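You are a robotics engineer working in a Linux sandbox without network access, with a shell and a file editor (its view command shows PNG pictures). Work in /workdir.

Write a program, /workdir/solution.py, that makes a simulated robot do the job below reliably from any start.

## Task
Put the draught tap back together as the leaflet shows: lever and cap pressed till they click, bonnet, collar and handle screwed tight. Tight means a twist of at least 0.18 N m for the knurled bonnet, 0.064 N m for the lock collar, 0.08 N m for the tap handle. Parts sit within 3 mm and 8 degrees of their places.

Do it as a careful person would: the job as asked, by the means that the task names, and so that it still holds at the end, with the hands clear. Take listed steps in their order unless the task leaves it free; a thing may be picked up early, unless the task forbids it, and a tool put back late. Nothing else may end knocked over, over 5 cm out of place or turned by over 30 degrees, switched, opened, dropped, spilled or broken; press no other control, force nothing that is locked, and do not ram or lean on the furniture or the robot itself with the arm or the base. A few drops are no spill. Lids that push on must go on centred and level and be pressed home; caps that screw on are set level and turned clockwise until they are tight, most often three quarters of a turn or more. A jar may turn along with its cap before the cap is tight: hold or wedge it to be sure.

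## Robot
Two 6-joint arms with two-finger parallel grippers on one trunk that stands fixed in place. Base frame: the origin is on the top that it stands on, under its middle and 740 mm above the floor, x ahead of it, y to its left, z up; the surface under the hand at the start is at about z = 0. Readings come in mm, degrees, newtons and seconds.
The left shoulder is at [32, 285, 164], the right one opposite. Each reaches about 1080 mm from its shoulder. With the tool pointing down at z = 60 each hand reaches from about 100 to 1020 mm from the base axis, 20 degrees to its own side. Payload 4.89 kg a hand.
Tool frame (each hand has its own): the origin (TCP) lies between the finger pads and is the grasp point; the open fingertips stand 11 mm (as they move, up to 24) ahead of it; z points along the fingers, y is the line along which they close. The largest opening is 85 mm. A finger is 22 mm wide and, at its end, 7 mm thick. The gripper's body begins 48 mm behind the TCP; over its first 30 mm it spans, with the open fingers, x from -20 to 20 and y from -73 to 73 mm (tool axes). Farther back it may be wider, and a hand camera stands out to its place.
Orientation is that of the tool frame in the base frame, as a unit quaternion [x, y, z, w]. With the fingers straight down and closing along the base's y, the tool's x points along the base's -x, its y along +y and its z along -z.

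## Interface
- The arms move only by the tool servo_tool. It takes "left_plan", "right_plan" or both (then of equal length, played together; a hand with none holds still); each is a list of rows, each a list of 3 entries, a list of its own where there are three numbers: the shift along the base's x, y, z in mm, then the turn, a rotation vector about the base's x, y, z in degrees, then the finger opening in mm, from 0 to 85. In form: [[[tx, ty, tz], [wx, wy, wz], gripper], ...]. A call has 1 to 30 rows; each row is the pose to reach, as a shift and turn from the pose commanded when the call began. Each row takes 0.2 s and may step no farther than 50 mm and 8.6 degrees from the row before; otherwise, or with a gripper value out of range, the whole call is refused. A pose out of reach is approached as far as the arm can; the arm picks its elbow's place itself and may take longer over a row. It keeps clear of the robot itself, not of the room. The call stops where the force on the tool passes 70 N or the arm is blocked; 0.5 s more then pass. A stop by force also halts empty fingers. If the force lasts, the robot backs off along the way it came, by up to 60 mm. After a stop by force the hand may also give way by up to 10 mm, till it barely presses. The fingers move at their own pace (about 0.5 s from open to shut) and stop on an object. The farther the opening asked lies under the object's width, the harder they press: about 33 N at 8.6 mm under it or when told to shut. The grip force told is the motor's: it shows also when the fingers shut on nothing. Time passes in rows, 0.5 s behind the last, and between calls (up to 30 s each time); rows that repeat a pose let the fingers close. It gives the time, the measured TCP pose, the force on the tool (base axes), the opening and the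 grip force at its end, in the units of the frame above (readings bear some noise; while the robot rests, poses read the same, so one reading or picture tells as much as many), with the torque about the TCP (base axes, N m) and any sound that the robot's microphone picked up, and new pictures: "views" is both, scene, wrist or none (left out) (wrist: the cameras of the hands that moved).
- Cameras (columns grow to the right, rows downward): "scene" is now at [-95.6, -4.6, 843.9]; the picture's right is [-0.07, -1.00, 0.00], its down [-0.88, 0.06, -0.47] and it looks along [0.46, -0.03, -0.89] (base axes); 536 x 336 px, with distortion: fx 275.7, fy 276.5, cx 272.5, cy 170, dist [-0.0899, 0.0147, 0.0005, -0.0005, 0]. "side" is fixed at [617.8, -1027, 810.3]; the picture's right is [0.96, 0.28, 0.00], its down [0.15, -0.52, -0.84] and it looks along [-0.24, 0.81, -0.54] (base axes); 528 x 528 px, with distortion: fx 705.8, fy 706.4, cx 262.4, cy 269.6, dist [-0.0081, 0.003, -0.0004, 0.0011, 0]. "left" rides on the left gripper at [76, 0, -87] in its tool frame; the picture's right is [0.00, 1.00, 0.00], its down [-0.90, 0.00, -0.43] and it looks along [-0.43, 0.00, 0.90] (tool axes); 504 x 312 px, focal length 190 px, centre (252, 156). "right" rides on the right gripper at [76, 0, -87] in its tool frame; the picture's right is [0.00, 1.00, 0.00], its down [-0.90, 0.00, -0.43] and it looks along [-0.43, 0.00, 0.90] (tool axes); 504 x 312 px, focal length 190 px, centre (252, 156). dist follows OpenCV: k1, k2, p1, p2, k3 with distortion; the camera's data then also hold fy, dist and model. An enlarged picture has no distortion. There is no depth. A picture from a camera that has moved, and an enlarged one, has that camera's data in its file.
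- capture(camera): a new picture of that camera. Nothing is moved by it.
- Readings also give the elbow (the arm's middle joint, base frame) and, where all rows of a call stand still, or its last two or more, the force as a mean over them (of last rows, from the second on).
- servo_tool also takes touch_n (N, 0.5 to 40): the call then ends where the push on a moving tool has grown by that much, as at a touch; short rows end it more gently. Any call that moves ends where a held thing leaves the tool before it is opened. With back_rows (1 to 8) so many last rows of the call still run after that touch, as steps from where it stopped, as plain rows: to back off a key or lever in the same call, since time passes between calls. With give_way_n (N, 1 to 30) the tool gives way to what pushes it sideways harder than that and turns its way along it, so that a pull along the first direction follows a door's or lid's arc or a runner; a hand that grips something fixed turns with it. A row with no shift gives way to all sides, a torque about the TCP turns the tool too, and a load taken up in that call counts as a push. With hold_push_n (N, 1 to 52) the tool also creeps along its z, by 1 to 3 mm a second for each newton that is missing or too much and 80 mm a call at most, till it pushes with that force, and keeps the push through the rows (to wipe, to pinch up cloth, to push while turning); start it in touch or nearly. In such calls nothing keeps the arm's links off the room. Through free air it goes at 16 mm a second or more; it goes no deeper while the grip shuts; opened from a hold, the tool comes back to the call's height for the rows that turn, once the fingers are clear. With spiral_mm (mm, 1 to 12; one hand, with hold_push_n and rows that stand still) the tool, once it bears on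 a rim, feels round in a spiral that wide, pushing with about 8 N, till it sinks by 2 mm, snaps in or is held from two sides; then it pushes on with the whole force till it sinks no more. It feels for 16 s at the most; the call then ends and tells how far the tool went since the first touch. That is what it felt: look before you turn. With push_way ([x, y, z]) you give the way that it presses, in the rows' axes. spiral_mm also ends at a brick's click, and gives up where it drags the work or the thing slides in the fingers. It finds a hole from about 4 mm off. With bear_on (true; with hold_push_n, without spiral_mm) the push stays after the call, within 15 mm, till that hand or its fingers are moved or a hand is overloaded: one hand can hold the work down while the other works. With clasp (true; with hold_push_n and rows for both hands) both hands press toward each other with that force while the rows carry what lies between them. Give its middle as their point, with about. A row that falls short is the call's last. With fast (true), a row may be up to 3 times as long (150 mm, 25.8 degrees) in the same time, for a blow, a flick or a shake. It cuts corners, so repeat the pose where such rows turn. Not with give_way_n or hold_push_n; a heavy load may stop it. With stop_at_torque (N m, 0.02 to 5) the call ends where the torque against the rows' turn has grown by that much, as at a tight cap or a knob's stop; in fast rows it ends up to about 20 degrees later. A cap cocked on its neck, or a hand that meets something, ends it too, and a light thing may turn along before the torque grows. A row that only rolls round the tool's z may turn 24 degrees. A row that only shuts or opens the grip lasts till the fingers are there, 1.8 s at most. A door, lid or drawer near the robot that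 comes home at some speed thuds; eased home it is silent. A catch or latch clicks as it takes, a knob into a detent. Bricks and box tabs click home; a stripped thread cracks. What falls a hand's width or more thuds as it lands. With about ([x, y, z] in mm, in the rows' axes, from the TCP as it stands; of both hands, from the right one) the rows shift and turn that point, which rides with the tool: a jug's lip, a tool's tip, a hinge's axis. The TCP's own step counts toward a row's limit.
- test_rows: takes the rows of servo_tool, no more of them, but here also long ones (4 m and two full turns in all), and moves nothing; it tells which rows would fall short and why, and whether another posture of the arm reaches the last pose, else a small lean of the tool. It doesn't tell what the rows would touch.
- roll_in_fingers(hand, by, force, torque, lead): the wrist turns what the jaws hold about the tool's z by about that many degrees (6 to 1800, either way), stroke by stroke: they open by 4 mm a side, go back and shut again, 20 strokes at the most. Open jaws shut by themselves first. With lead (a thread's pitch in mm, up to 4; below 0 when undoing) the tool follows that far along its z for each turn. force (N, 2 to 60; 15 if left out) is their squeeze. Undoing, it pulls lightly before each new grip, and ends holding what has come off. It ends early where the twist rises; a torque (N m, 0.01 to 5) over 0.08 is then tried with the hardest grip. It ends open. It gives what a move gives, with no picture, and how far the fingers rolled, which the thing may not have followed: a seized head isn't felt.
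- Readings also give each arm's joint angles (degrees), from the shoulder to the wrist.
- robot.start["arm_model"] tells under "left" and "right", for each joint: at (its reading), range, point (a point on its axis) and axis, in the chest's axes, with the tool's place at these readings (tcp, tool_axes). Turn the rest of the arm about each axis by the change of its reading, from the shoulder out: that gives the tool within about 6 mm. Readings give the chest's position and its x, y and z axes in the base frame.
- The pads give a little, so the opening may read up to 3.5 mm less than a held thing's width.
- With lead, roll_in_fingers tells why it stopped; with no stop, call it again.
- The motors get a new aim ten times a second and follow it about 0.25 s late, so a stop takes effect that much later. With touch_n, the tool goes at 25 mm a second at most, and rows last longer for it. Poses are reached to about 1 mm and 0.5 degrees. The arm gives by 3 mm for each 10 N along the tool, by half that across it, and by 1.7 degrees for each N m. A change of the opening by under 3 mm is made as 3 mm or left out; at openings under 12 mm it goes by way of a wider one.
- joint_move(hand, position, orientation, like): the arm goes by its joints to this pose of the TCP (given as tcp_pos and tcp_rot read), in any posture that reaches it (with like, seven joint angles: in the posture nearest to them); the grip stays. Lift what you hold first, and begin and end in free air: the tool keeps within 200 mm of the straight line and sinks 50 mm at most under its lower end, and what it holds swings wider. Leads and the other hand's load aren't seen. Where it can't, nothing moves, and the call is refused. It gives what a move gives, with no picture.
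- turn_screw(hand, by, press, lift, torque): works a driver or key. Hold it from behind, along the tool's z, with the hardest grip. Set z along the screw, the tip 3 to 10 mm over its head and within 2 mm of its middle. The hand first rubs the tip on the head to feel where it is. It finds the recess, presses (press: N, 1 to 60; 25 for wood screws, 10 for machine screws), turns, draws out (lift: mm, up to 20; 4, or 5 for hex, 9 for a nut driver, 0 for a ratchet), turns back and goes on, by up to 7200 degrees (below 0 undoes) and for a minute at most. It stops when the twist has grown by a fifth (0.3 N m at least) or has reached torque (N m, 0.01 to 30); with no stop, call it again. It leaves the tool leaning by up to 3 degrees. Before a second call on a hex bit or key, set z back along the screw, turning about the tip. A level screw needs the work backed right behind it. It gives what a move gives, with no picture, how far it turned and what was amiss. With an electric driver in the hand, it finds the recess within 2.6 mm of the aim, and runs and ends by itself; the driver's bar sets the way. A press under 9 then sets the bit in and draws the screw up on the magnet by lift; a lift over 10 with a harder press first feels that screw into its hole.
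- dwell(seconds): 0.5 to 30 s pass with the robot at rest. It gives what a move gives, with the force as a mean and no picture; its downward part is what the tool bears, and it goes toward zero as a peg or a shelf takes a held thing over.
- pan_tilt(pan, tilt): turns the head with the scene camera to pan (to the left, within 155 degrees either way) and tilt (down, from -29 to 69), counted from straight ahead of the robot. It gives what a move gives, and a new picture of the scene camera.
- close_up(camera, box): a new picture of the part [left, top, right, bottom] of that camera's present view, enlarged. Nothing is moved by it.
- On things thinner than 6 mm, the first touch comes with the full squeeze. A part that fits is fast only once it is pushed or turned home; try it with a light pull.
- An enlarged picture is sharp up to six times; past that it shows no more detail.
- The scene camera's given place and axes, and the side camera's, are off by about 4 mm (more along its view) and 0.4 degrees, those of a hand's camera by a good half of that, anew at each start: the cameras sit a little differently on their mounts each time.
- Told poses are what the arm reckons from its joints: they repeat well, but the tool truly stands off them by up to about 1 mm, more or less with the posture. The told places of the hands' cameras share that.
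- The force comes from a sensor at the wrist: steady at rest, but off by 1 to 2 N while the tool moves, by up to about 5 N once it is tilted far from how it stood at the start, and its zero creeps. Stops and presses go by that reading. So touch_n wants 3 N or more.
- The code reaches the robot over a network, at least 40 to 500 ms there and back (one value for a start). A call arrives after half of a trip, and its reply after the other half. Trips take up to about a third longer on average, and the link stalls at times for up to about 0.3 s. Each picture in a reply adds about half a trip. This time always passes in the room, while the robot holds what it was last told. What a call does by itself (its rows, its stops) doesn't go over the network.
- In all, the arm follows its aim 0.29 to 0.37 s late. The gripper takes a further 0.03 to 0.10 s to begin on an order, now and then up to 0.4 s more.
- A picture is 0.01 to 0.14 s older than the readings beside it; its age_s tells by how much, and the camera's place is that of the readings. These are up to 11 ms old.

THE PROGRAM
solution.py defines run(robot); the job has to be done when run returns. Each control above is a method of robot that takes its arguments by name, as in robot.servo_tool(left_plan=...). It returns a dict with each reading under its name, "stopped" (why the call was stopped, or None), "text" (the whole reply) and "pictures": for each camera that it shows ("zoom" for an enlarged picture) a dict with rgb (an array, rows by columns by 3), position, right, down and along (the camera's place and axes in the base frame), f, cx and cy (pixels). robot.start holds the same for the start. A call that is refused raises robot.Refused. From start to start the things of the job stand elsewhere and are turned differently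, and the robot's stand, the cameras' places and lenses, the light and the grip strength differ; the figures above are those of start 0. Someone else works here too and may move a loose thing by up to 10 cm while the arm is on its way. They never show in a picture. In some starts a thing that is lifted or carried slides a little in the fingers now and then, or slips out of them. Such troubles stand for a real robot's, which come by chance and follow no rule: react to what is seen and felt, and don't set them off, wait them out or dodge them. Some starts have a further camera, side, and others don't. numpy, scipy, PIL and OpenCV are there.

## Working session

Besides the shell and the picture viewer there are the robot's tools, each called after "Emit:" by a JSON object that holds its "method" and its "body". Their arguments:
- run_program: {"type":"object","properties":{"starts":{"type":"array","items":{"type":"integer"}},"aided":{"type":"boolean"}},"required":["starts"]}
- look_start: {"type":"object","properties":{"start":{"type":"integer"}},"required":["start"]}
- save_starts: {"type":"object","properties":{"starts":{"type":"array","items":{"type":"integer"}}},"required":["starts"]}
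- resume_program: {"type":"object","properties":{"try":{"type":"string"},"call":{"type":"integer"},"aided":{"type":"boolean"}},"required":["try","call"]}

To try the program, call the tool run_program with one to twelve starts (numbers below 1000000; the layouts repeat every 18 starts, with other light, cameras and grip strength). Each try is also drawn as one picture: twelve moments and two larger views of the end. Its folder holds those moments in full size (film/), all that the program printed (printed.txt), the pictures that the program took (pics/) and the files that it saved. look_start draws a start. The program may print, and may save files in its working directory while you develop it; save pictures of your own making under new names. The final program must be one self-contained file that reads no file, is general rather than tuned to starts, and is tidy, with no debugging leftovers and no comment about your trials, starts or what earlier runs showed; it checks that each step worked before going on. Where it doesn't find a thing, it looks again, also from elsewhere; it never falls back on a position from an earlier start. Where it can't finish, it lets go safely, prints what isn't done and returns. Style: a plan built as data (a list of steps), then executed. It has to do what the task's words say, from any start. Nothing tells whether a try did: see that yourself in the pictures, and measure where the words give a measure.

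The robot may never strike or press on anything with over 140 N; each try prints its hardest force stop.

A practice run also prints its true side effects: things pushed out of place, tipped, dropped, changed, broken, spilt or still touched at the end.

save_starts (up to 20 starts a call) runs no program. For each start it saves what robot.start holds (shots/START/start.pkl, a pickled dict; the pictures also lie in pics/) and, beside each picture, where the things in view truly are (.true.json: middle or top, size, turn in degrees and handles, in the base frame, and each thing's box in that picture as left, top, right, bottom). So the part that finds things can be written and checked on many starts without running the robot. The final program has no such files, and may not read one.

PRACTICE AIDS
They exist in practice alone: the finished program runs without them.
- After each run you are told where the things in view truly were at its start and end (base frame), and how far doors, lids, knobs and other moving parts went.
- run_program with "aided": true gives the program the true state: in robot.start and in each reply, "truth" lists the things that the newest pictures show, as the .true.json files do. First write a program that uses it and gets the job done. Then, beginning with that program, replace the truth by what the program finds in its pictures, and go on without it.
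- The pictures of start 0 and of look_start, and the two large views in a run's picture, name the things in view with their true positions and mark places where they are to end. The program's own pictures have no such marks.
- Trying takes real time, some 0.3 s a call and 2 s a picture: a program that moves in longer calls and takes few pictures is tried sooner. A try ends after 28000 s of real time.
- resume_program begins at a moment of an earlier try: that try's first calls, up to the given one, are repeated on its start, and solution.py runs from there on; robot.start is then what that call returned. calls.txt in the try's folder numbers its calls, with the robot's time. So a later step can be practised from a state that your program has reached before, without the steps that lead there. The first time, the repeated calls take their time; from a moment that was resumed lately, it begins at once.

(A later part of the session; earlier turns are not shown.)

```bash
cd /workdir && md5sum solution.py && wc -l src/* && cat src/g_job.py
```

```text
984c90244142fab086d60a16a1ba78c3  solution.py
   70 src/a_base.py
  224 src/b_vision.py
  130 src/c_map.py
  156 src/d_things.py
  247 src/e_hand.py
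   89 src/f_sight.py
  582 src/g_job.py
   94 src/z_dev.py
 1592 total
# ---------------------------------------------------------------- the job

TORQUE_NOISE = .02
WOUND = 160         # how far the wrist winds back for a clockwise stroke, and turns on past its middle
HANDLING = 1000     # the cost of having to put a part down and take it anew

# Where a hand's camera looks down, so as to cover all of the table within reach.
SEARCHED = [(170, 290), (170, -290), (120, 0), (20, 150), (20, -150), (400, 280), (400, -280), (280, 0),
            (260, 460), (260, -460), (580, 440), (580, -440)]


@dataclass
class Option:
    """A pose that a hand might go to; it comes straight down to pos + short, and from there straight on."""
    cost: float
    hand: Hand
    pos: np.ndarray
    rot: np.ndarray
    gap: float
    short: np.ndarray | float = 0.


def lean_in_hand(axis):
    """The pitch of the tool at which a part with this axis in the tool's frame is upright."""
    return np.degrees(np.arctan2(axis[0], -axis[2]))


def handlings(part, axis):
    """How often a part that is held with this axis must be put down before it can be fitted."""
    lean = 90 if abs(axis[1]) > .7 else abs(lean_in_hand(axis))
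    return int(lean > 50) if not part.stands else int(np.searchsorted([8, 55, 140], lean))


def grips(part, pose, hands):
    """The ways to take a part, the pads a little above what it rests on; slanting fingers can reach under things."""
    foot, ways = pose.base[2] + part.lowest(pose.axis), []
    over = (part.shape.height - part.bite if pose.axis[2] > .7 else 2 * part.shape.radius) + 12

    def astride(yaws, pitches, high, asides=(0,), extra=0):
        for yaw, pitch, aside in product(yaws, pitches, asides):
            point = pose.at(part.middle) * [1, 1, 0] + UP * (foot + high)
            ahead = 6 * np.sign(pitch) - pitch / 13 + aside
            ways.append((yaw, pitch, point + ahead * turn(z=yaw)[:, 0], extra + 5 * abs(aside)))

    if abs(pose.axis[2]) > .7:
        astride(range(0, 360, 15), (0,), part.bite, (0, 4, -4, 7, -7))
        pitches = (15, -15, 30, -30, 45, -45) if pose.axis[2] > 0 else (45, -45)
        for raised in (0, 2.3):
            astride(range(0, 360, 15), pitches, raised + (part.bite if part is HANDLE else 1.2), extra=30 * raised)
    else:
        along, pitches = bearing(pose.axis) + np.array([0, 180]), (0, 15, -15, 30, -30, 45, 52) + (-45,) * part.stands
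        for yaw, pitch, spare in product(along, pitches, (0, 4, 8, 11) if part.middle > 20 else (0,)):
            point = pose.at(spare + (max(part.bite, 11.5) if abs(pitch) >= 45 else max(part.middle, part.bite - 6)))
            ways.append((yaw, pitch, np.r_[point[:2], max(foot + 1.2, point[2] - part.width / 2)], 5 * spare))
        if not part.stands:
            astride(along + 90, (0,), 2.3, (0, 3, -3, 6, -6))
            astride(along + 90, (15, -15, 24, -24), 2)
            astride(along + 90, (40, -40), 1.2, extra=HANDLING)
        elif part.middle < 20:
            astride(along + 90, (0, 15, -15, 30, -30, 45, -45), 11)
    options = []
    for yaw, pitch, point, extra in ways:
        rot = aim(yaw, pitch)
        span = part.span(pose.axis @ rot)
        cost = HANDLING * handlings(part, pose.axis @ rot) + abs(pitch) + extra + span
        pos = point - rot @ [-11 * np.sign(pitch), 0, fingertip(span)]
        x, _, z = (pose.at(BALL_AT) - pos) @ rot
        to_ball = np.hypot(max(abs(x) - 11, 0), max(z - fingertip(span), 0))
        if part is not LEVER or span > 2 * BALL_RADIUS or to_ball > BALL_RADIUS:
            entries = [(UP * over, 0)] + [(-65 * rot[:, 2], HANDLING)] * (abs(pitch) > 20 and part is not HANDLE)
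            options += [Option(cost + more + 20 * (9 - play), hand, pos, rot, span + play, short)
                        for hand, play, (short, more) in product(hands, (9, 4), entries)]
    return options


class Job:
    """The steps of the job; one hand works at a time while the other is parked."""

    def __init__(self, robot):
        self.robot, self.room = robot, Room()
        self.hands = {name: Hand(robot, name, self.room) for name in ('left', 'right')}
        self.hand, self.top, self.left_at, self.left_way = self.hands['right'], 0., None, 0 * UP

    # ---- getting about

    def rank(self, options, but=None):
        """The options that a hand has room for, cheapest first."""
        solids, ranked = self.room.solids(but), []
        for hand, gap in dict.fromkeys((option.hand, option.gap) for option in options):
            own = [option for option in options if option.hand is hand and option.gap == gap]
            for option, room in zip(own, hand.shafts([(o.pos, o.rot, o.short) for o in own], gap, solids, hand.load)):
                swing = abs(hand.yaw(option.pos, option.rot) - hand.yaw(hand.pos, hand.rot))
                effort = swing / 20 + 10 * (hand is not self.hand) + np.linalg.norm(option.pos - hand.shoulder) / 10
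                squeeze = 8 * max(0, 12 - room) + HANDLING * (2.5 - room) * (room < 1.5)
                if room > -1:
                    ranked.append((option.cost + effort + squeeze, option))
        return [option for _, option in sorted(ranked, key=lambda pair: pair[0])]

    def go_to(self, options, but=None, suits=lambda option: True):
        """Brings a hand to, or just short of, the best option that it has a way to; None if there is none."""
        refused = []
        for option in self.rank(options, but):
            hand = option.hand
            if refused.count(hand) >= 12 or not suits(option):
                continue
            if hand is not self.hand:
                self.hand.park()
                self.hand = hand
            if not hand.part:
                hand.opening = option.gap
            route = hand.route(option.pos + option.short, option.rot, [(option.pos, option.rot)])
            if route:
                hand.follow(route)
                return option
            refused.append(hand)
        return None

    def look_down(self, point, half, hands=None):
        """A hand camera's picture of what is within half of a point: from above, or aslant if it is hidden there."""
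        solids, options = self.room.solids(point), []
        ways = [(.08, 30, 0), (.6, 70, 150)] if half < 60 else [(.08, 30, 0)]
        for yaw, rise, (slope, gap, cost) in product(range(0, 360, 20), (0, 45, 90, 150), ways):
            height, rot = np.clip(3.2 * half, 170, 380) + rise, aim(yaw)
            eye = point + UP * height + rot[:, 0] * max(slope * height, half - .22 * height)
            cost += rise / 3 + 300 * (not self.room.in_sight(eye, point, solids))
            options += [Option(cost, hand, eye - rot @ hand.camera, rot, gap) for hand in hands or self.hands.values()]
        with suppress(Mishap):
            option = self.go_to(options)
            return option and option.hand.look(point, half)

    # ---- getting to know the table

    def survey(self, pan=0):
        """Maps the table with the head's camera."""
        self.clear_off()
        whole = View(self.robot.pan_tilt(pan=pan, tilt=69)['pictures']['scene'])
        uv = whole.project([(x, y, 0) for x in (-90, 740) for y in (-600, 600)]).clip(0, whole.rgb.shape[1::-1])
        low, span = uv.min(0), np.ptp(uv, axis=0)
        boxes = [np.r_[low + span * corner, low + span * np.add(corner, .53)] for corner in product((0, .47), repeat=2)]
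        tiles = [self.robot.close_up(camera='scene', box=[int(v) for v in box])['pictures']['zoom'] for box in boxes]
        self.room.take_in(Map([View(tile) for tile in tiles]))

    def scan(self, spot):
        """Maps a piece of the table with a hand's camera."""
        view = self.look_down(spot * [1, 1, 0], 150)
        if view:
            self.room.take_in(Map([view]))

    def find_tap(self):
        for pan in (0, 25, -25):
            self.survey(pan)
            if len(self.room.places) == len(FIXTURES):
                break
        if 'tap' not in self.room.places:
            raise Mishap('the tap is nowhere to be seen')

    def measure_neck(self, name):
        """Finds the tap's neck as one hand reckons it, and how that hand's camera sits on its mount."""
        hand, neck = self.hands[name], self.room.places['tap'][0] + UP * RIM

        def sight(view, reach):
            poses = [Pose(neck + unit(view.eye - neck) * d, UP) for d in range(-8, 9, 4)]
            return match(view, NECK, poses, reach, .2)[0]

        def solve(views, fits, leeway):
            def miss(x):
                errors = [(View(view.pic, x[:6]).project(neck + x[6:]) - view.project(fit.base)) / view.f * 150
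                          for view, fit in zip(views, fits) if fit.score > FAIR]
                return np.r_[np.ravel(errors) / .1, x / [3, 3, 5, .4, .4, .4, 20, 20, leeway]]
            x = least_squares(miss, np.zeros(9), loss='soft_l1').x
            return x[:6], neck + x[6:]

        for reach in (28, 60):
            view = self.look_down(neck, reach + 14, [hand])
            seen = view and sight(view, reach)
            if seen and seen.score > GOOD:
                break
        else:
            raise Mishap(f"the {name} hand's camera does not show the tap's neck")
        neck, views = view.onto(seen.base, neck), [view]
        for yaw, height in ((-140, 130), (-140, 40), (-45, 40), (45, 40), (140, 40)):
            hand.opening, pos = 40, neck + UP * height
            hand.follow(self.way(pos, aim(hand.heading(pos, aim(0)) + yaw)))
            views.append(hand.look(neck, 24))
        fits = [refine([view], NECK, sight(view, 9), (3, 3, 3, .1, .1, .1)) for view in views]
        hand.mount, neck = solve(views, fits, 1)

        hand.opening = 0
        hand.go([(neck + UP * (fingertip(0) + 7) + 7 * hand.rot[:, 0], hand.rot)], 4)
        if hand.shift(-12 * UP, .8, touch_n=4):
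            neck[2] = hand.pos[2] - fingertip(0)
        hand.shift(20 * UP)
        views = [View(view.pic, hand.mount) for view in views]
        fits = [refine([view], NECK, Pose(neck, UP), (1, 1, 1, .1, .1, .1)) for view in views]
        hand.mount, hand.neck = solve(views, fits, .1)
        if sum(fit.score > FAIR for fit in fits) < 4:
            raise Mishap(f"the {name} hand's pictures of the neck do not agree")
        self.room.align(hand.neck)

    def way(self, pos, rot):
        route = self.hand.route(pos, rot)
        if not route:
            raise Mishap(f'the {self.hand.name} arm has no clear way')
        return route

    # ---- fetching a part

    def spots(self, part):
        """Spots where a part may be, and how far from them; looks about as it runs out of them."""
        tap, yaw = self.room.places['tap']
        areas = [tap + turn(z=yaw) @ [110, 0, 0], None, *(np.array([x, y, 0.]) for x, y in SEARCHED), None]
        plates = [(self.room.fixture(name)[0].middle, 62) for name in ('board', 'tap') if name in self.room.places]
        plates, tried = [*plates, (tap, 35)], []
        if self.left_at is not None:
            tried.append(self.left_at)
            areas.insert(0, self.left_at)
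            yield self.left_at, 28
        while True:
            fresh = [blob for blob in self.room.blobs if all(np.linalg.norm(blob.spot - spot) > 12 for spot in tried)]
            blob = max(fresh, key=lambda b: b.likeness(part), default=None)
            if blob and (blob.likeness(part) > .2 or not areas):
                tried.append(blob.spot)
                areas[:0] = [blob.spot] * bool(areas)
                yield blob.spot, 28
            elif plates and len(areas) <= len(SEARCHED) + len(plates) + 1:
                yield plates.pop(0)
            elif not areas:
                return
            elif areas[0] is None:
                areas.pop(0)
                self.survey()
            else:
                self.scan(areas.pop(0))

    def fetch(self, part):
        """Finds a part and lifts it; where that fails it looks again, and after a few times elsewhere."""
        for spot, reach in self.spots(part):
            shunned = []
            for _ in range(4):
                floor = self.room.floor(spot)
                view = self.look_down(floor + UP * max(spot[2], 9), reach + max(part.middle, 15))
                if not view:
                    break
                view.hide(self.room.fixture('tap')[1:] + self.room.stack)
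                pose = pick_out(view, part, floor, reach)
                if not pose or mistaken(view, part, pose):
                    break
                if pose.axis @ self.left_way < -.5 and (not part.sided or part is SEAT and abs(pose.axis[2]) < .7):
                    pose = pose.flipped(part.shape.height)
                spot, reach = pose.at(part.middle), 28
                self.room.note(part, pose)
                try:
                    return self.take(part, view, pose, shunned)
                except Miss as miss:
                    shunned.append(self.hand.rot)
                    print(f'{part.name}: {miss}; looking again')
        raise DeadEnd(f'the {part.name} cannot be found within reach')

    def take(self, part, first, pose, shunned):
        """Lifts a part that was seen in a first view, if possible not from a side that is shunned."""
        middle = pose.at(part.middle)
        floor = max(self.room.floor(point)[2] for point in (middle, pose.at(part.bite)))
        rough = part.resting(np.r_[middle[:2], floor], slant(pose.axis), bearing(pose.axis))
        options, solids = grips(part, rough, self.hands.values()), self.room.solids(middle)
        for option in options:
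            eye = option.pos + option.short + option.rot @ option.hand.camera
            option.cost += 60 * (not self.room.in_sight(eye, middle, solids))
            option.cost += 300 * sum(option.rot[:, 0] @ rot[:, 0] > .8 for rot in shunned) ** 2

        def comes_out(grip):
            goal, load = (grip.pos + grip.short / 2, grip.rot, grip.short / 2), rough.into(grip.pos, grip.rot)
            return grip.hand.shafts([goal], grip.gap, self.room.fixture('tap')[2:], part.balls(load))[0] > -1.5

        option = self.go_to(options, middle, comes_out)
        if not option:
            raise Miss(f'no hand can get at the {part.name}')
        hand, short = option.hand, option.short
        exact = pin_down(first, hand.look(middle, 8 + max(part.middle, 14)), part, pose, self.room)
        if not exact:
            raise Miss(f'the {part.name} is no longer as it was seen')
        if exact.axis @ pose.axis < 0 and len(shunned) < 8:
            return self.take(part, first, exact, [*shunned, option.rot])
        goal = option.pos + exact.at(part.middle) - rough.at(part.middle)
        option = min(grips(part, exact, [hand]),
                     key=lambda grip: np.linalg.norm(grip.pos - goal) + 50 * np.linalg.norm(grip.rot - option.rot))
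        hand.go([(option.pos + short - 4 * unit(short), option.rot)])
        if hand.go([(option.pos, option.rot)], 3, touch_n=5) and hand.pos[2] > option.pos[2] + 1.5:
            hand.go([(option.pos + short, option.rot)])
            raise Miss(f'the fingers met something on their way down to the {part.name}')
        # Wide fingers reach out as they shut: their full squeeze has to wait till the part is off the table.
        span = part.span(exact.axis @ option.rot)
        hand.fingers(span - 3 if span > 40 else 0)
        held, width = exact.into(*hand.measured()), hand.read('width')
        if not -3.6 < width - span < 2.5:
            hand.fingers(option.gap)
            hand.shift(short)
            raise Miss(f'the fingers closed to {width:.0f} mm, not on the {part.name}')
        axis = held.axis if abs(held.axis[1]) > .7 else unit(held.axis * [1, 0, 1])
        hand.part, hand.held = part, Pose(held.at(part.middle) * [1, 0, 1] - part.middle * axis, axis)
        self.room.blobs = [blob for blob in self.room.blobs if not blob.at(middle)]
        hand.shift(short, 8)
        if hand.opening:
            hand.fingers(0)

    def check_hold(self):
        """Looks at how the held part now sits in the fingers; tells whether it has left its axis."""
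        hand, part = self.hand, self.hand.part
        pos, rot = hand.measured()
        pose = hand.held.out_of(pos, rot)
        fit = in_fingers(hand.look(pose.at(part.middle), 6 + max(part.middle, 14)), part, pose, rot)
        if fit.score < FAIR:
            return False
        hand.held = fit.into(pos, rot)
        return fit.axis is not pose.axis

    def put_down(self):
        """Puts the held part on a free spot of the table, such that it can be taken in a better way."""
        hand, part, held = self.hand, self.hand.part, self.hand.held
        lean, solids = lean_in_hand(held.axis), self.room.solids()
        pitches = [(lean + s + 180) % 360 - 180 for s in (0, part.lies, -part.lies, 180)[not part.stands:]]
        pitch = next((np.clip(p, -45, 52) for p in pitches if abs(p) < 62 and abs(held.axis[1]) < .7), 0)
        spots = np.array([(x, y, 0.) for x in range(140, 520, 40) for y in range(-320, 321, 40)
                          if np.hypot(x - hand.shoulder[0], abs(y) - abs(hand.shoulder[1])) > 340])
        room = np.min([solid.distance(spots + 8 * UP) for solid in solids + self.room.bumps], axis=0)
        freest, options = sorted(zip(spots, room), key=lambda s: -min(s[1], 110))[:60], []
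        for (spot, free), yaw in product(freest, range(0, 360, 30)):
            rot = aim(yaw, pitch)
            pose = held.out_of(np.zeros(3), rot)
            pads = [(rot @ [x, 0, fingertip(hand.gap)])[2] for x in (11, -11)]
            pos = spot - pose.at(part.middle) * [1, 1, 0] - UP * min(pose.base[2] + part.lowest(pose.axis), *pads)
            cost = np.linalg.norm(pos - hand.pos) / 10 - min(free, 110)
            options.append(Option(cost, hand, pos, rot, hand.gap, 15 * UP))

        def better(option):
            pose = held.out_of(option.pos, option.rot)
            ways = grips(part, pose, [hand])
            best = min(way.cost for way in ways)
            ways = [(way.pos, way.rot) for way in ways if way.cost < best + 15]
            return hand.clearance(ways, part.width + 9, solids).max() > 5

        option = self.go_to(options, suits=better) or self.go_to(options)
        if not option:
            raise Mishap(f'there is no room to put the {part.name} down')
        hand.go([(option.pos - 8 * UP, option.rot)], 1.5, touch_n=3.5)
        pose = self.let_go(30)
        self.left_at, self.left_way = pose.at(part.middle), pose.axis
        self.room.note(part, pose)

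    def let_go(self, rise):
        """Opens the fingers and draws them up; tells where the part was left."""
        hand = self.hand
        pose, gap = hand.held.out_of(hand.pos, hand.rot), hand.gap
        hand.part = hand.held = None
        hand.fingers(gap + 9)
        hand.shift(rise * UP, 10)
        return pose

    # ---- fitting a part

    def height(self):
        """The held part's base over the neck's rim."""
        return self.hand.held.out_of(*self.hand.measured()).base[2] - self.hand.neck[2]

    def over_neck(self, part):
        """Holds the part upright over the neck, with the wrist wound back if it is to be screwed on."""
        hand = self.hand
        point, options = hand.neck + UP * (self.top + 14), []
        for wound in (WOUND,) if part.tight else range(-150, 151, 15):
            rot = aim(hand.heading(point, aim(0)) + wound)
            rot = Rot.align_vectors([UP], [rot @ hand.held.axis])[0].as_matrix() @ rot
            options.append(Option(0, hand, point - rot @ hand.held.base, rot, hand.gap))
        solids = [solid for solid in self.room.solids() if solid.distance(hand.neck) > 2]

        def roomy(option):
            low = option.pos + UP * (part.home - self.top - 14)
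            return part.stands or hand.clearance([(low, option.rot)], part.width, solids)[0] > 3

        if not self.go_to(options, suits=roomy):
            raise Mishap(f'the {part.name} cannot be brought over the tap')

    def set_on(self, part):
        """Lowers the held part till it rests where it belongs, feeling for the way in if it is caught."""
        hand = self.hand
        hand.heard = ''
        if self.check_hold():
            if handlings(part, hand.held.axis) > (abs(lean_in_hand(hand.held.axis)) < 20):
                raise Mishap(f'the {part.name} has turned in the fingers')
            self.over_neck(part)
        if not hand.shift((part.rest + 2.5 - self.height()) * UP, 2, touch_n=4):
            hand.shift(-13 * UP, .7, touch_n=3.5)
        if self.height() > part.rest + 1.5:
            hand.play([(hand.pos, hand.rot)] * 3, hold_push_n=7, spiral_mm=3, push_way=[0, 0, -1])
        if self.height() > part.rest + part.leeway:
            raise Mishap(f'the {part.name} did not go in')

    def press(self, part):
        """Presses the part till it clicks: by its sides or, if it slides there, squared up and with the fingertips."""
        hand, rise = self.hand, part.shape.height - part.bite + 30

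        def clicks(depth, stride, force):
            hand.shift(-depth * UP, stride, touch_n=force)
            hand.go([hand.measured()])
            return 'snap' in hand.heard or 'click' in hand.heard

        if hand.part:
            clicked = clicks(self.height() - part.home + 7, 3.5, 25)
            self.let_go(rise)
            if clicked:
                return
        for force in (25, 35):
            for wound in (WOUND - 90, WOUND):
                self.regrip(part, part.home, wound)
            self.let_go(rise)
            hand.opening = 0
            hand.go([(hand.neck + UP * (part.rest + part.shape.height + fingertip(0) + 8), hand.rot)], 8)
            clicked = clicks(8 + part.rest - part.home + force / 3, 2, force)
            hand.shift(25 * UP)
            if clicked:
                return
        raise Mishap(f'the {part.name} did not click')

    def twist(self, angle, stride, **how):
        """Turns the hand clockwise round the neck, following the thread; tells how far it got and if it was stopped."""
        hand = self.hand
        pos, rot, yaw = hand.pos, hand.rot, hand.yaw(hand.pos, hand.rot)
        angles = np.linspace(0, angle, int(np.ceil(abs(angle) / stride)) + 1)[1:]
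        poses = [(hand.neck + turn(z=-a) @ (pos - hand.neck) - UP * max(a, 0) * PITCH / 360, turn(z=-a) @ rot)
                 for a in angles]
        stopped = any(hand.play(poses[i:i + 30], **how) for i in range(0, len(poses), 30))
        return yaw - hand.yaw(hand.pos, hand.rot), stopped

    def regrip(self, part, height, wound=WOUND):
        """Takes the part on the tap anew, with the hand upright and the wrist wound back."""
        hand = self.hand
        hand.part = None
        hand.fingers(max(part.width + 9, 29))
        pos = hand.neck + UP * (height + part.bite + fingertip(part.width))
        yaw = hand.yaw(hand.pos, hand.rot)
        if np.linalg.norm(hand.pos - pos) > .7 or hand.rot[2, 2] > -np.cos(np.radians(.5)):
            hand.go([(pos, aim(yaw))])
        self.twist(yaw - hand.heading(pos, aim(0)) - wound, 23)
        hand.part, hand.held = part, Pose(hand.neck + UP * height, UP).into(hand.pos, hand.rot)
        hand.fingers(0)

    def screw(self, part):
        """Starts the held part on its thread and turns it till it takes well over the twist that counts as tight."""
        hand, limit = self.hand, 1.25 * part.tight + .04
        free = hand.read('ft_force')[2]
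        hand.shift(-UP)
        turned, _ = self.twist(2 * WOUND, 8, stop_at_torque=limit)
        hand.shift(3 * UP, 1)
        if hand.read('ft_force')[2] > free - 2.5:
            if not part.sided:
                hand.held = hand.held.flipped(part.shape.height)
            raise Mishap(f"the {part.name}'s thread did not take" + ', so it may be upside down' * (not part.sided))
        hand.shift(-2 * UP)
        stops = taken = 0
        for _ in range(14):
            self.regrip(part, part.home if stops else max(part.home, part.rest - turned * PITCH / 360))
            angle, stopped = self.twist(2 * WOUND, 4 if stops else 18, stop_at_torque=limit)
            turned, stops = turned + angle, stopped * (stops + 1)
            if stops >= 2:
                taken = max(taken, self.tighten(part))
            if taken > part.tight + TORQUE_NOISE:
                break
        self.let_go(part.shape.height - part.bite + 10)
        if taken < part.tight:
            raise DeadEnd(f'the {part.name} does not come tight')
        print(f'{part.name}: it takes a twist of {taken:.2f} N m')

    def tighten(self, part):
        """Gives the part short strokes, as a weak grip needs many; tells the twist that it takes at rest."""
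        self.regrip(part, part.home)
        twists = [0.]
        while len(twists) < 25 and min(twists[-2:]) < part.tight + .05:
            self.twist(12, 4)
            twists.append(self.hand.read('ft_torque')[2])
        return sorted(twists)[-2]

    def drop(self, part):
        """Lets a part that has been set in the neck go."""
        self.let_go(self.top - part.rest + 18)

    def on_tap(self, part, least):
        """The part's base over the neck's rim, as the camera shows it from over the tap; None if it isn't there."""
        hand = self.hand
        poses = [Pose(hand.neck + UP * z, UP) for z in np.arange(part.home - 3.5, part.rest + 8, 1.5)]
        if part is SEAT:
            view = self.look_down(hand.neck, 20, [hand])
            return part.home if view and match(view, SEAT_BORE, poses, 1, .1)[0].score > GOOD else None
        pos = hand.neck + UP * (max(self.top, part.rest + part.shape.height) + 35)
        hand.opening, yaw = part.width + 9, hand.yaw(hand.pos, hand.rot)
        for swing in (0, np.copysign(100, hand.heading(pos, aim(0)) - yaw)):
            hand.follow(self.way(pos, aim(yaw + swing)))
            view = hand.look(hand.neck + UP * (part.home + part.middle + 3), 11 + max(part.middle, 14))
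            fits = [refine([view], part.shape, pose, (.15, .15, 2, .3, .3, .3)) for pose in poses]
            fit = max(fits, key=lambda fit: fit.score)
            if fit.score > least:
                return fit.base[2] - hand.neck[2]
        return None

    def fit(self, part, drive):
        """Fetches a part, sets it on, drives it home and looks at it there, mending whatever goes wrong on the way."""
        brought = seated = driven = False
        self.left_at, self.left_way, setbacks = None, 0 * UP, []
        for _ in range(16):
            try:
                if self.hand.part:
                    self.put_down()
                    brought = False
                height = self.on_tap(part, FAIR if seated else GOOD) if brought else None
                if height is None:
                    brought = seated = driven = False
                    self.fetch(part)
                    if handlings(part, self.hand.held.axis):
                        continue
                    self.over_neck(part)
                    brought = True
                    self.set_on(part)
                elif height < part.home + 3 and (driven or drive == 'drop'):
                    self.top = max(self.top, part.home + part.shape.height)
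                    self.room.stack = [Solid(self.hand.neck + UP * self.top / 2, (0, 0, self.top / 2), 13)]
                    return
                elif height > part.rest + 3:
                    self.regrip(part, height)
                    self.over_neck(part)
                    self.set_on(part)
                elif drive == 'screw':
                    self.regrip(part, height)
                seated = True
                getattr(self, drive)(part)
                driven = True
            except Slip:
                self.left_at, self.left_way, seated = self.hand.pos * [1, 1, 0], 0 * UP, False
                brought = brought or np.hypot(*(self.left_at - self.hand.neck)[:2]) < 60
                print(f'{part.name}: it slipped out of the fingers; looking for it')
            except Mishap as mishap:
                setbacks.append(str(mishap))
                if isinstance(mishap, DeadEnd) or setbacks.count(str(mishap)) > 3:
                    raise
                print(f'{part.name}: {mishap}; trying again')
        raise Mishap(f'the {part.name} is not in its place')

    def clear_off(self):
        for hand in sorted(self.hands.values(), key=lambda h: h is not self.hand):
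            hand.park()

    def give_up(self):
        """Puts down what is held and moves the hands away, as far as that can be done."""
        for _ in range(3):
            with suppress(Mishap, self.robot.Refused):
                if self.hand.part:
                    self.put_down()
        with suppress(Mishap, self.robot.Refused):
            self.clear_off()


PLAN = [
    ('find the tap', 'find_tap', ()),
    ('measure the neck with the left hand', 'measure_neck', ('left',)),
    ('measure the neck with the right hand', 'measure_neck', ('right',)),
    ('drop in the ball seat', 'fit', (SEAT, 'drop')),
    ('press in the ball lever', 'fit', (LEVER, 'press')),
    ('put on the bearing cup', 'fit', (CUP, 'drop')),
    ('screw on the bonnet', 'fit', (BONNET, 'screw')),
    ('screw on the lock collar', 'fit', (COLLAR, 'screw')),
    ('screw on the handle', 'fit', (HANDLE, 'screw')),
    ('press on the cap', 'fit', (CAP, 'press')),
    ('move the hands clear', 'clear_off', ()),
]


def run(robot):
    job = Job(robot)
    for i, (words, action, arguments) in enumerate(PLAN):
        try:
            getattr(job, action)(*arguments)
        except Exception as trouble:
            print(f'Stopped: {trouble}. Not done: {"; ".join(step[0] for step in PLAN[i:])}.')
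            job.give_up()
            return
        print(f'Done: {words}.')
```

```bash
cd /workdir && cat src/f_sight.py && cat src/d_things.py
```

```text
# ---------------------------------------------------------------- telling how a part lies

def tinted(view, part, pose):
    """Whether the picture has the part's tint where the pose puts it; where its face glares, its rim still shows it."""
    ring = part.width / 2 * CIRCLE @ across(pose.axis)
    rings = np.array([pose.at(h * part.shape.height) + out * ring for h, out in ((.6, .8), (.7, .96), (.9, .8))])
    shares = {k: m.mean() for k, m in tints(view.sample(rings), np.median(view.rgb, axis=(0, 1))).items()}
    colour = max(shares['blue'], shares['yellow'], shares['red'])
    plain = {'': colour < .3, 'black': colour + shares['white'] < .35, 'white': shares['white'] > .25 and colour < .12}
    return plain[part.tint] if part.tint in plain else shares[part.tint] > .12


def nearby(part, pose, yaws, leans):
    """The pose of a lying part, turned and tipped a little about its middle."""
    if abs(pose.axis[2]) > .7:
        axis = UP * np.sign(pose.axis[2])
        return [Pose(pose.at(part.middle) - part.middle * axis, axis)]
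    axes = [turn(z=bearing(pose.axis) + yaw) @ turn(y=slant(pose.axis) + lean) @ UP for yaw in yaws for lean in leans]
    return [Pose(pose.at(part.middle) - part.middle * axis, axis) for axis in axes]


def pick_out(view, part, spot, reach):
    """The likeliest pose of a part that rests within reach of a spot, or None."""
    on_end = [part.resting(spot, lean) for lean in (0, 180)]
    lying = [part.resting(spot, part.lies, yaw) for yaw in range(0, 360, 6)]
    fits = []
    for poses in (on_end, lying) if part.stands else (lying,):
        for rough in match(view, part.shape, poses, reach, .7, bold=1)[:3]:
            close = match(view, part.shape, nearby(part, rough, (-4, -2, 0, 2, 4), (0, 16, -16)), 3, .25)[0]
            fit = refine([view], part.shape, close, (2, 2, 4, 1, 1, 3))
            if match(view, part.shape, [close], 0, .25, bold=2)[0].score > .85 and tinted(view, part, fit):
                fits.append(Pose(fit.base, fit.axis, (fit.score + close.score) / 2))
        if any(fit.score > GOOD for fit in fits):
            break

    def merit(fit):
        return fit.score + part.stands * (.03 * fit.axis[2] - .015 * abs(fit.base[2] + part.lowest(fit.axis) - spot[2]))

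    return max(fits, default=None, key=merit)


def mistaken(view, part, pose):
    """Whether a weak fit is really something else: the corner of a bright plate, or a dull part that fits better."""
    if part is SEAT and abs(pose.axis[2]) < .7:
        return pose.score < .5
    spot = np.r_[pose.at(part.middle)[:2], pose.base[2] + part.lowest(pose.axis)]
    rivals = (pick_out(view, other, spot, 8) for other in (BONNET, CAP) if other is not part)
    return pose.score < GOOD and any(rival and rival.score > max(GOOD, pose.score + .1) for rival in rivals)


def pin_down(first, second, part, pose, room):
    """A pose from one view, made exact by a second that also tells which end is up; None if it isn't there."""
    poses = nearby(part, pose, (0,), range(-24, 25, 4))
    if part.sided and abs(pose.axis[2]) > .7 and slant(unit(second.eye - pose.base)) > 20:
        poses.append(poses[0].flipped(part.shape.height))
    seen = max(match(second, part.shape, poses, 9, .25), key=lambda fit: fit.score + .025 * fit.axis[2])
    middle = meeting([first.eye, second.eye], [pose.at(part.middle), seen.at(part.middle)])
    tilt = 3 if abs(pose.axis[2]) < .7 else .3
    fit = Pose(middle - part.middle * seen.axis, seen.axis)
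    fit = refine([first, second], part.shape, fit, (2, 2, 2, tilt, tilt, 3))
    fit = match(second, part.shape, [room.settle(part, fit)], 4, .15)[0]
    fit = refine([second], part.shape, fit, (1, 1, .05, .02, .02, 2))
    return fit if fit.score > FAIR else None


def in_fingers(view, part, pose, rot):
    """The pose of a held part, which may have slid or turned between the pads."""
    middle, side = pose.at(part.middle), np.cross(rot[:, 1], pose.axis)
    if part.stands:
        view.veils = [Solid(middle + y * rot[:, 1] * (part.width / 2 + 4), (40, 4.9, 60), axes=rot) for y in (1, -1)]

    def best(angles):
        axes = [turn(*rot[:, 1] * a) @ pose.axis for a in angles]
        seen = match(view, part.shape, [Pose(middle - part.middle * axis, axis) for axis in axes], 12, .2)[0]
        planes = side, unit(view.eye - middle), rot[:, 2]
        middles = [view.onto(seen.at(part.middle), middle, normal) for normal in planes]
        fits = [refine([view], part.shape, Pose(m - part.middle * seen.axis, seen.axis), (1, .3, 1, .3, 1, .3), rot)
                for m in middles]
        return max(fits, key=lambda fit: fit.score + .03 * (fit is fits[0]))

    fit, turned = best([0]), best(range(-48, 49, 4))
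    if turned.score > fit.score + .07:
        fit = turned
    if abs((fit.at(part.middle) - middle) @ side) < 1.6 and fit.axis @ pose.axis > np.cos(np.radians(4)):
        slid = (view.onto(fit.at(part.middle), middle, side) - middle) @ pose.axis
        return Pose(pose.at(slid), pose.axis, fit.score)
    return fit


# ---------------------------------------------------------------- the things

@dataclass
class Part:
    """A loose part: how it looks, how it is held and where it sits on the tap."""
    name: str
    shape: Shape
    tint: str           # '' for chrome
    looks: tuple        # length and width from afar
    width: float        # between the fingers
    bite: float         # how far from its base the fingertips take it
    rest: float         # its base over the neck's rim when it has been set on
    home: float         # the same when it is home
    tight: float = 0.   # the twist that counts as tight
    lies: float = 90.   # the slant of its axis when it lies on its side
    stands: bool = True  # whether it can stand on its base
    sided: bool = True  # whether it shows which way up it is
    leeway: float = 4.5  # how far over its rest it may stay when it has been set on

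    @property
    def middle(self):
        return self.shape.height / 2

    def span(self, axis):
        """Its width between the fingers, given its axis in the tool's frame."""
        return self.shape.height if abs(axis[1]) > .7 else self.width

    def lowest(self, axis):
        """The height of its lowest point over its base."""
        r, h = self.shape.p.T
        return (h * axis[2] - r * np.hypot(*axis[:2])).min()

    def resting(self, spot, lean, yaw=0.):
        """Its pose when it rests on a spot with its axis at this slant."""
        axis = turn(z=yaw) @ turn(y=lean) @ UP
        return Pose(spot - self.middle * axis * [1, 1, 0] - self.lowest(axis) * UP, axis)

    def balls(self, pose):
        """Balls (x, y, z, radius) that stand for it."""
        heights = np.linspace(4, self.shape.height - 4, int(self.shape.height / 12) + 1)
        ring = [(self.shape.radius - 4) * turn(z=a)[0, :2] @ across(pose.axis) for a in range(0, 360, 60)]
        return np.array([[*pose.at(h) + out, 5] for h in heights for out in ring])


def washer(bore, radius):
    """A ring that looks the same either way up."""
    return Shape([(bore + .8, 0), (radius - .8, 0), (radius, .8), (radius, 8.2),
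                  (radius - .8, 9), (bore + .8, 9), (bore, 8.2), (bore, .8)])


BALL_AT, BALL_RADIUS = 11.6, 7.5
BALL = [(BALL_RADIUS * np.cos(a), BALL_AT + BALL_RADIUS * np.sin(a)) for a in np.radians(np.linspace(-54, 41, 7))]
SEAT_BORE = Shape([(0, 0), (5.2, 0), (5.2, 6), (0, 6)])
NECK = Shape([(0, -22), (12, -22), (12, -.8), (11.4, 0), (10.05, 0), (9.2, -1.5), (9.2, -20), (0, -20)], faint=[1, 2])
SEAT = Part('ball seat', Shape([(6, 0), (8.7, 0), (8.7, 9), (7.5, 9), (5.2, 6), (5.2, .8)]),
            'white', (20, 18), width=17, bite=4, rest=-4, home=-20, leeway=2.3)
LEVER = Part('ball lever', Shape([(0, 0), (3.3, 0), (4.4, 1.2), *BALL, (4.4, 16.6), (4.4, 30.2), (4.1, 37.6), (3.1, 39),
                                  (3.1, 46.5), (2.3, 48), (0, 48)]),
             '', (46, 10), width=8.6, bite=36.3, rest=-7, home=-20, lies=97, stands=False)
CUP = Part('bearing cup', washer(4.8, 8.7),
           'blue', (22, 20), width=17, bite=4.5, rest=-3, home=-3, sided=False)
BONNET = Part('bonnet', Shape([(13.2, 0), (15, 0), (15, 12), (14, 15.8), (10.5, 17.6), (5.7, 18), (5.7, 14.7),
                               (12.4, 14.7), (12.4, .8)]),
              '', (28, 27), width=30, bite=2, rest=-2.5, home=-9.4, tight=.18)
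COLLAR = Part('lock collar', washer(4.7, 10),
              'yellow', (24, 21), width=20, bite=2, rest=16.8, home=10.9, tight=.064, sided=False)
HANDLE = Part('handle', Shape([(0, 0), (7.6, 0), (7.7, 12), (8.5, 35), (10.4, 60), (11.7, 80), (11.6, 87.8),
                               (4.8, 87.8), (4.8, 95), (3.8, 96), (0, 96)]),
              'red', (80, 30), width=23, bite=55, rest=27.2, home=19.5, tight=.08, lies=87.5)
CAP = Part('cap', Shape([(0, 9), (5.1, 9), (5.1, .8), (5.9, 0), (11.1, 0), (11.9, .8), (11.9, 13.6), (10.7, 15.2),
                         (6.6, 18.2), (0, 18.7)]),
           'black', (22, 20), width=24, bite=4, rest=109.5, home=108.2)

RIM = 119.3     # the neck's rim over the table
PITCH = 1.5     # of all three threads
TAP = [Solid((23.5, 0, 4), (52.5, 54, 4)), Solid((49.5, 0, 55), (4, 29, 55)), Solid((10, 0, 87), (35, 15, 15)),
       Solid((-34, 0, 75), (4, 0, 22), 7), Solid((0, 0, RIM - 10), (0, 0, 10), 12)]
BOARD = [Solid((0, 0, 5), (70, 35, 5)), Solid((-35, 0, 18), (0, 0, 9), 12), Solid((35, 0, 18), (0, 0, 9), 12)]
LEAFLET = [Solid((96, 0, 133), (166, 212, 5), axes=turn(y=-54))]
MAST = [Solid((0, 0, 50), (0, 0, 50), 50), Solid((-5, 0, 120), (65, 26, 18)),
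        Solid((-25, 0, 270), (0, 0, 150), 20, turn(y=-8))]
TRUNK = [Solid(s.middle, s.half, s.radius + 12, s.axes) for s in MAST]
TRUNK += [Solid((40, y, 90), (0, 0, 90), 75) for y in (420, -420)]

# Each fixture's solids, the yaws to try for it, and how far it reaches from its origin on a map.
FIXTURES = {'leaflet': (LEAFLET, range(-44, 45, 4), (90, 240)), 'tap': (TAP, range(-40, 41, 10), (130, 130)),
            'board': (BOARD, range(0, 180, 6), (130, 130))}


class Room:
    """What is known to stand on the table."""

    def __init__(self):
        self.places, self.blobs, self.stack, self.bumps, self.level, self.far = {}, [], [], [], 0., 0.

    def fixture(self, *names):
        known = [name for name in names if name in self.places]
        return [solid.placed(*self.places[name]) for name in known for solid in FIXTURES[name][0]]

    def bulk(self):
        """The big things; behind the table there is a wall."""
        wall = [Solid((self.far + 490, 0, 1000), (500, 2000, 1000))] if self.far else []
        return MAST + self.fixture(*FIXTURES) + self.stack + wall

    def solids(self, but=None):
        """Everything that could be in the way, except the small thing at one spot."""
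        return self.bulk() + [blob.solid() for blob in self.blobs if but is None or not blob.at(but)]

    def floor(self, spot):
        """The spot of the table, the board or the tap's plate that is under a point."""
        spot = spot * [1, 1, 0]
        plates = [self.fixture(name)[0] for name in ('tap', 'board') if name in self.places]
        raised = [2 * plate.half[2] for plate in plates if plate.distance(spot + UP) < 0]
        return spot + UP * (self.level + max(raised, default=0))

    def settle(self, part, pose):
        """The pose of rest that is nearest to a pose that was seen."""
        lean = next((rest for rest in (0, part.lies, 180) if abs(rest - slant(pose.axis)) < 8), slant(pose.axis))
        foot, middle = pose.base[2] + part.lowest(pose.axis), pose.at(part.middle)
        reach = np.hypot(*pose.axis[:2]) * part.middle + 4
        floors = [self.floor(middle + reach * turn(z=a)[0])[2] for a in range(0, 360, 30)]
        floor = min(floors, key=lambda z: abs(z - foot))
        return part.resting(np.r_[middle[:2], np.clip(foot, floor - .6, floor + .6)], lean, bearing(pose.axis))

    def in_sight(self, eye, point, solids):
        line = point + np.outer(np.arange(14, np.linalg.norm(eye - point), 6), unit(eye - point))
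        return min(solid.distance(line).min() for solid in solids) > 9

    def take_in(self, chart):
        """Adds the fixtures that a map shows for the first time, and renews the small things that it covers."""
        self.far = max(self.far, chart.far)
        for name, (model, yaws, reach) in FIXTURES.items():
            place = name not in self.places and chart.find(model, yaws, reach, self.bulk())
            if place:
                self.places[name] = place
        printed, plain = TRUNK + self.fixture('leaflet') + self.stack, self.fixture('tap', 'board')
        fresh = chart.blobs(printed, plain)
        self.blobs = fresh + [old for old in self.blobs
                              if not chart.bare(old.spot) and not any(new.at(old.spot) for new in fresh)]

    def note(self, part, pose):
        """Puts a part that was seen closely in the place of what was known there."""
        middle, lying = pose.at(part.middle), abs(pose.axis[2]) < .7
        size = (part.shape.height if lying else 2 * part.shape.radius), 2 * part.shape.radius
        shares = {tint: float(tint == part.tint) for tint in ('blue', 'yellow', 'red', 'white', 'black')}
        self.blobs = [blob for blob in self.blobs if not (blob.at(middle) or part is HANDLE and blob.tints['red'] > .5)]
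        self.blobs.append(Blob(middle, bearing(pose.axis), max(size), min(size), False, shares))

    def align(self, neck):
        """Shifts all that is known so that the tap's neck is where it was measured."""
        by, self.level = (neck - self.places['tap'][0]) * [1, 1, 0], neck[2] - RIM
        self.places = {name: (origin + by, yaw) for name, (origin, yaw) in self.places.items()}
        for blob in self.blobs:
            blob.spot = blob.spot + by
```

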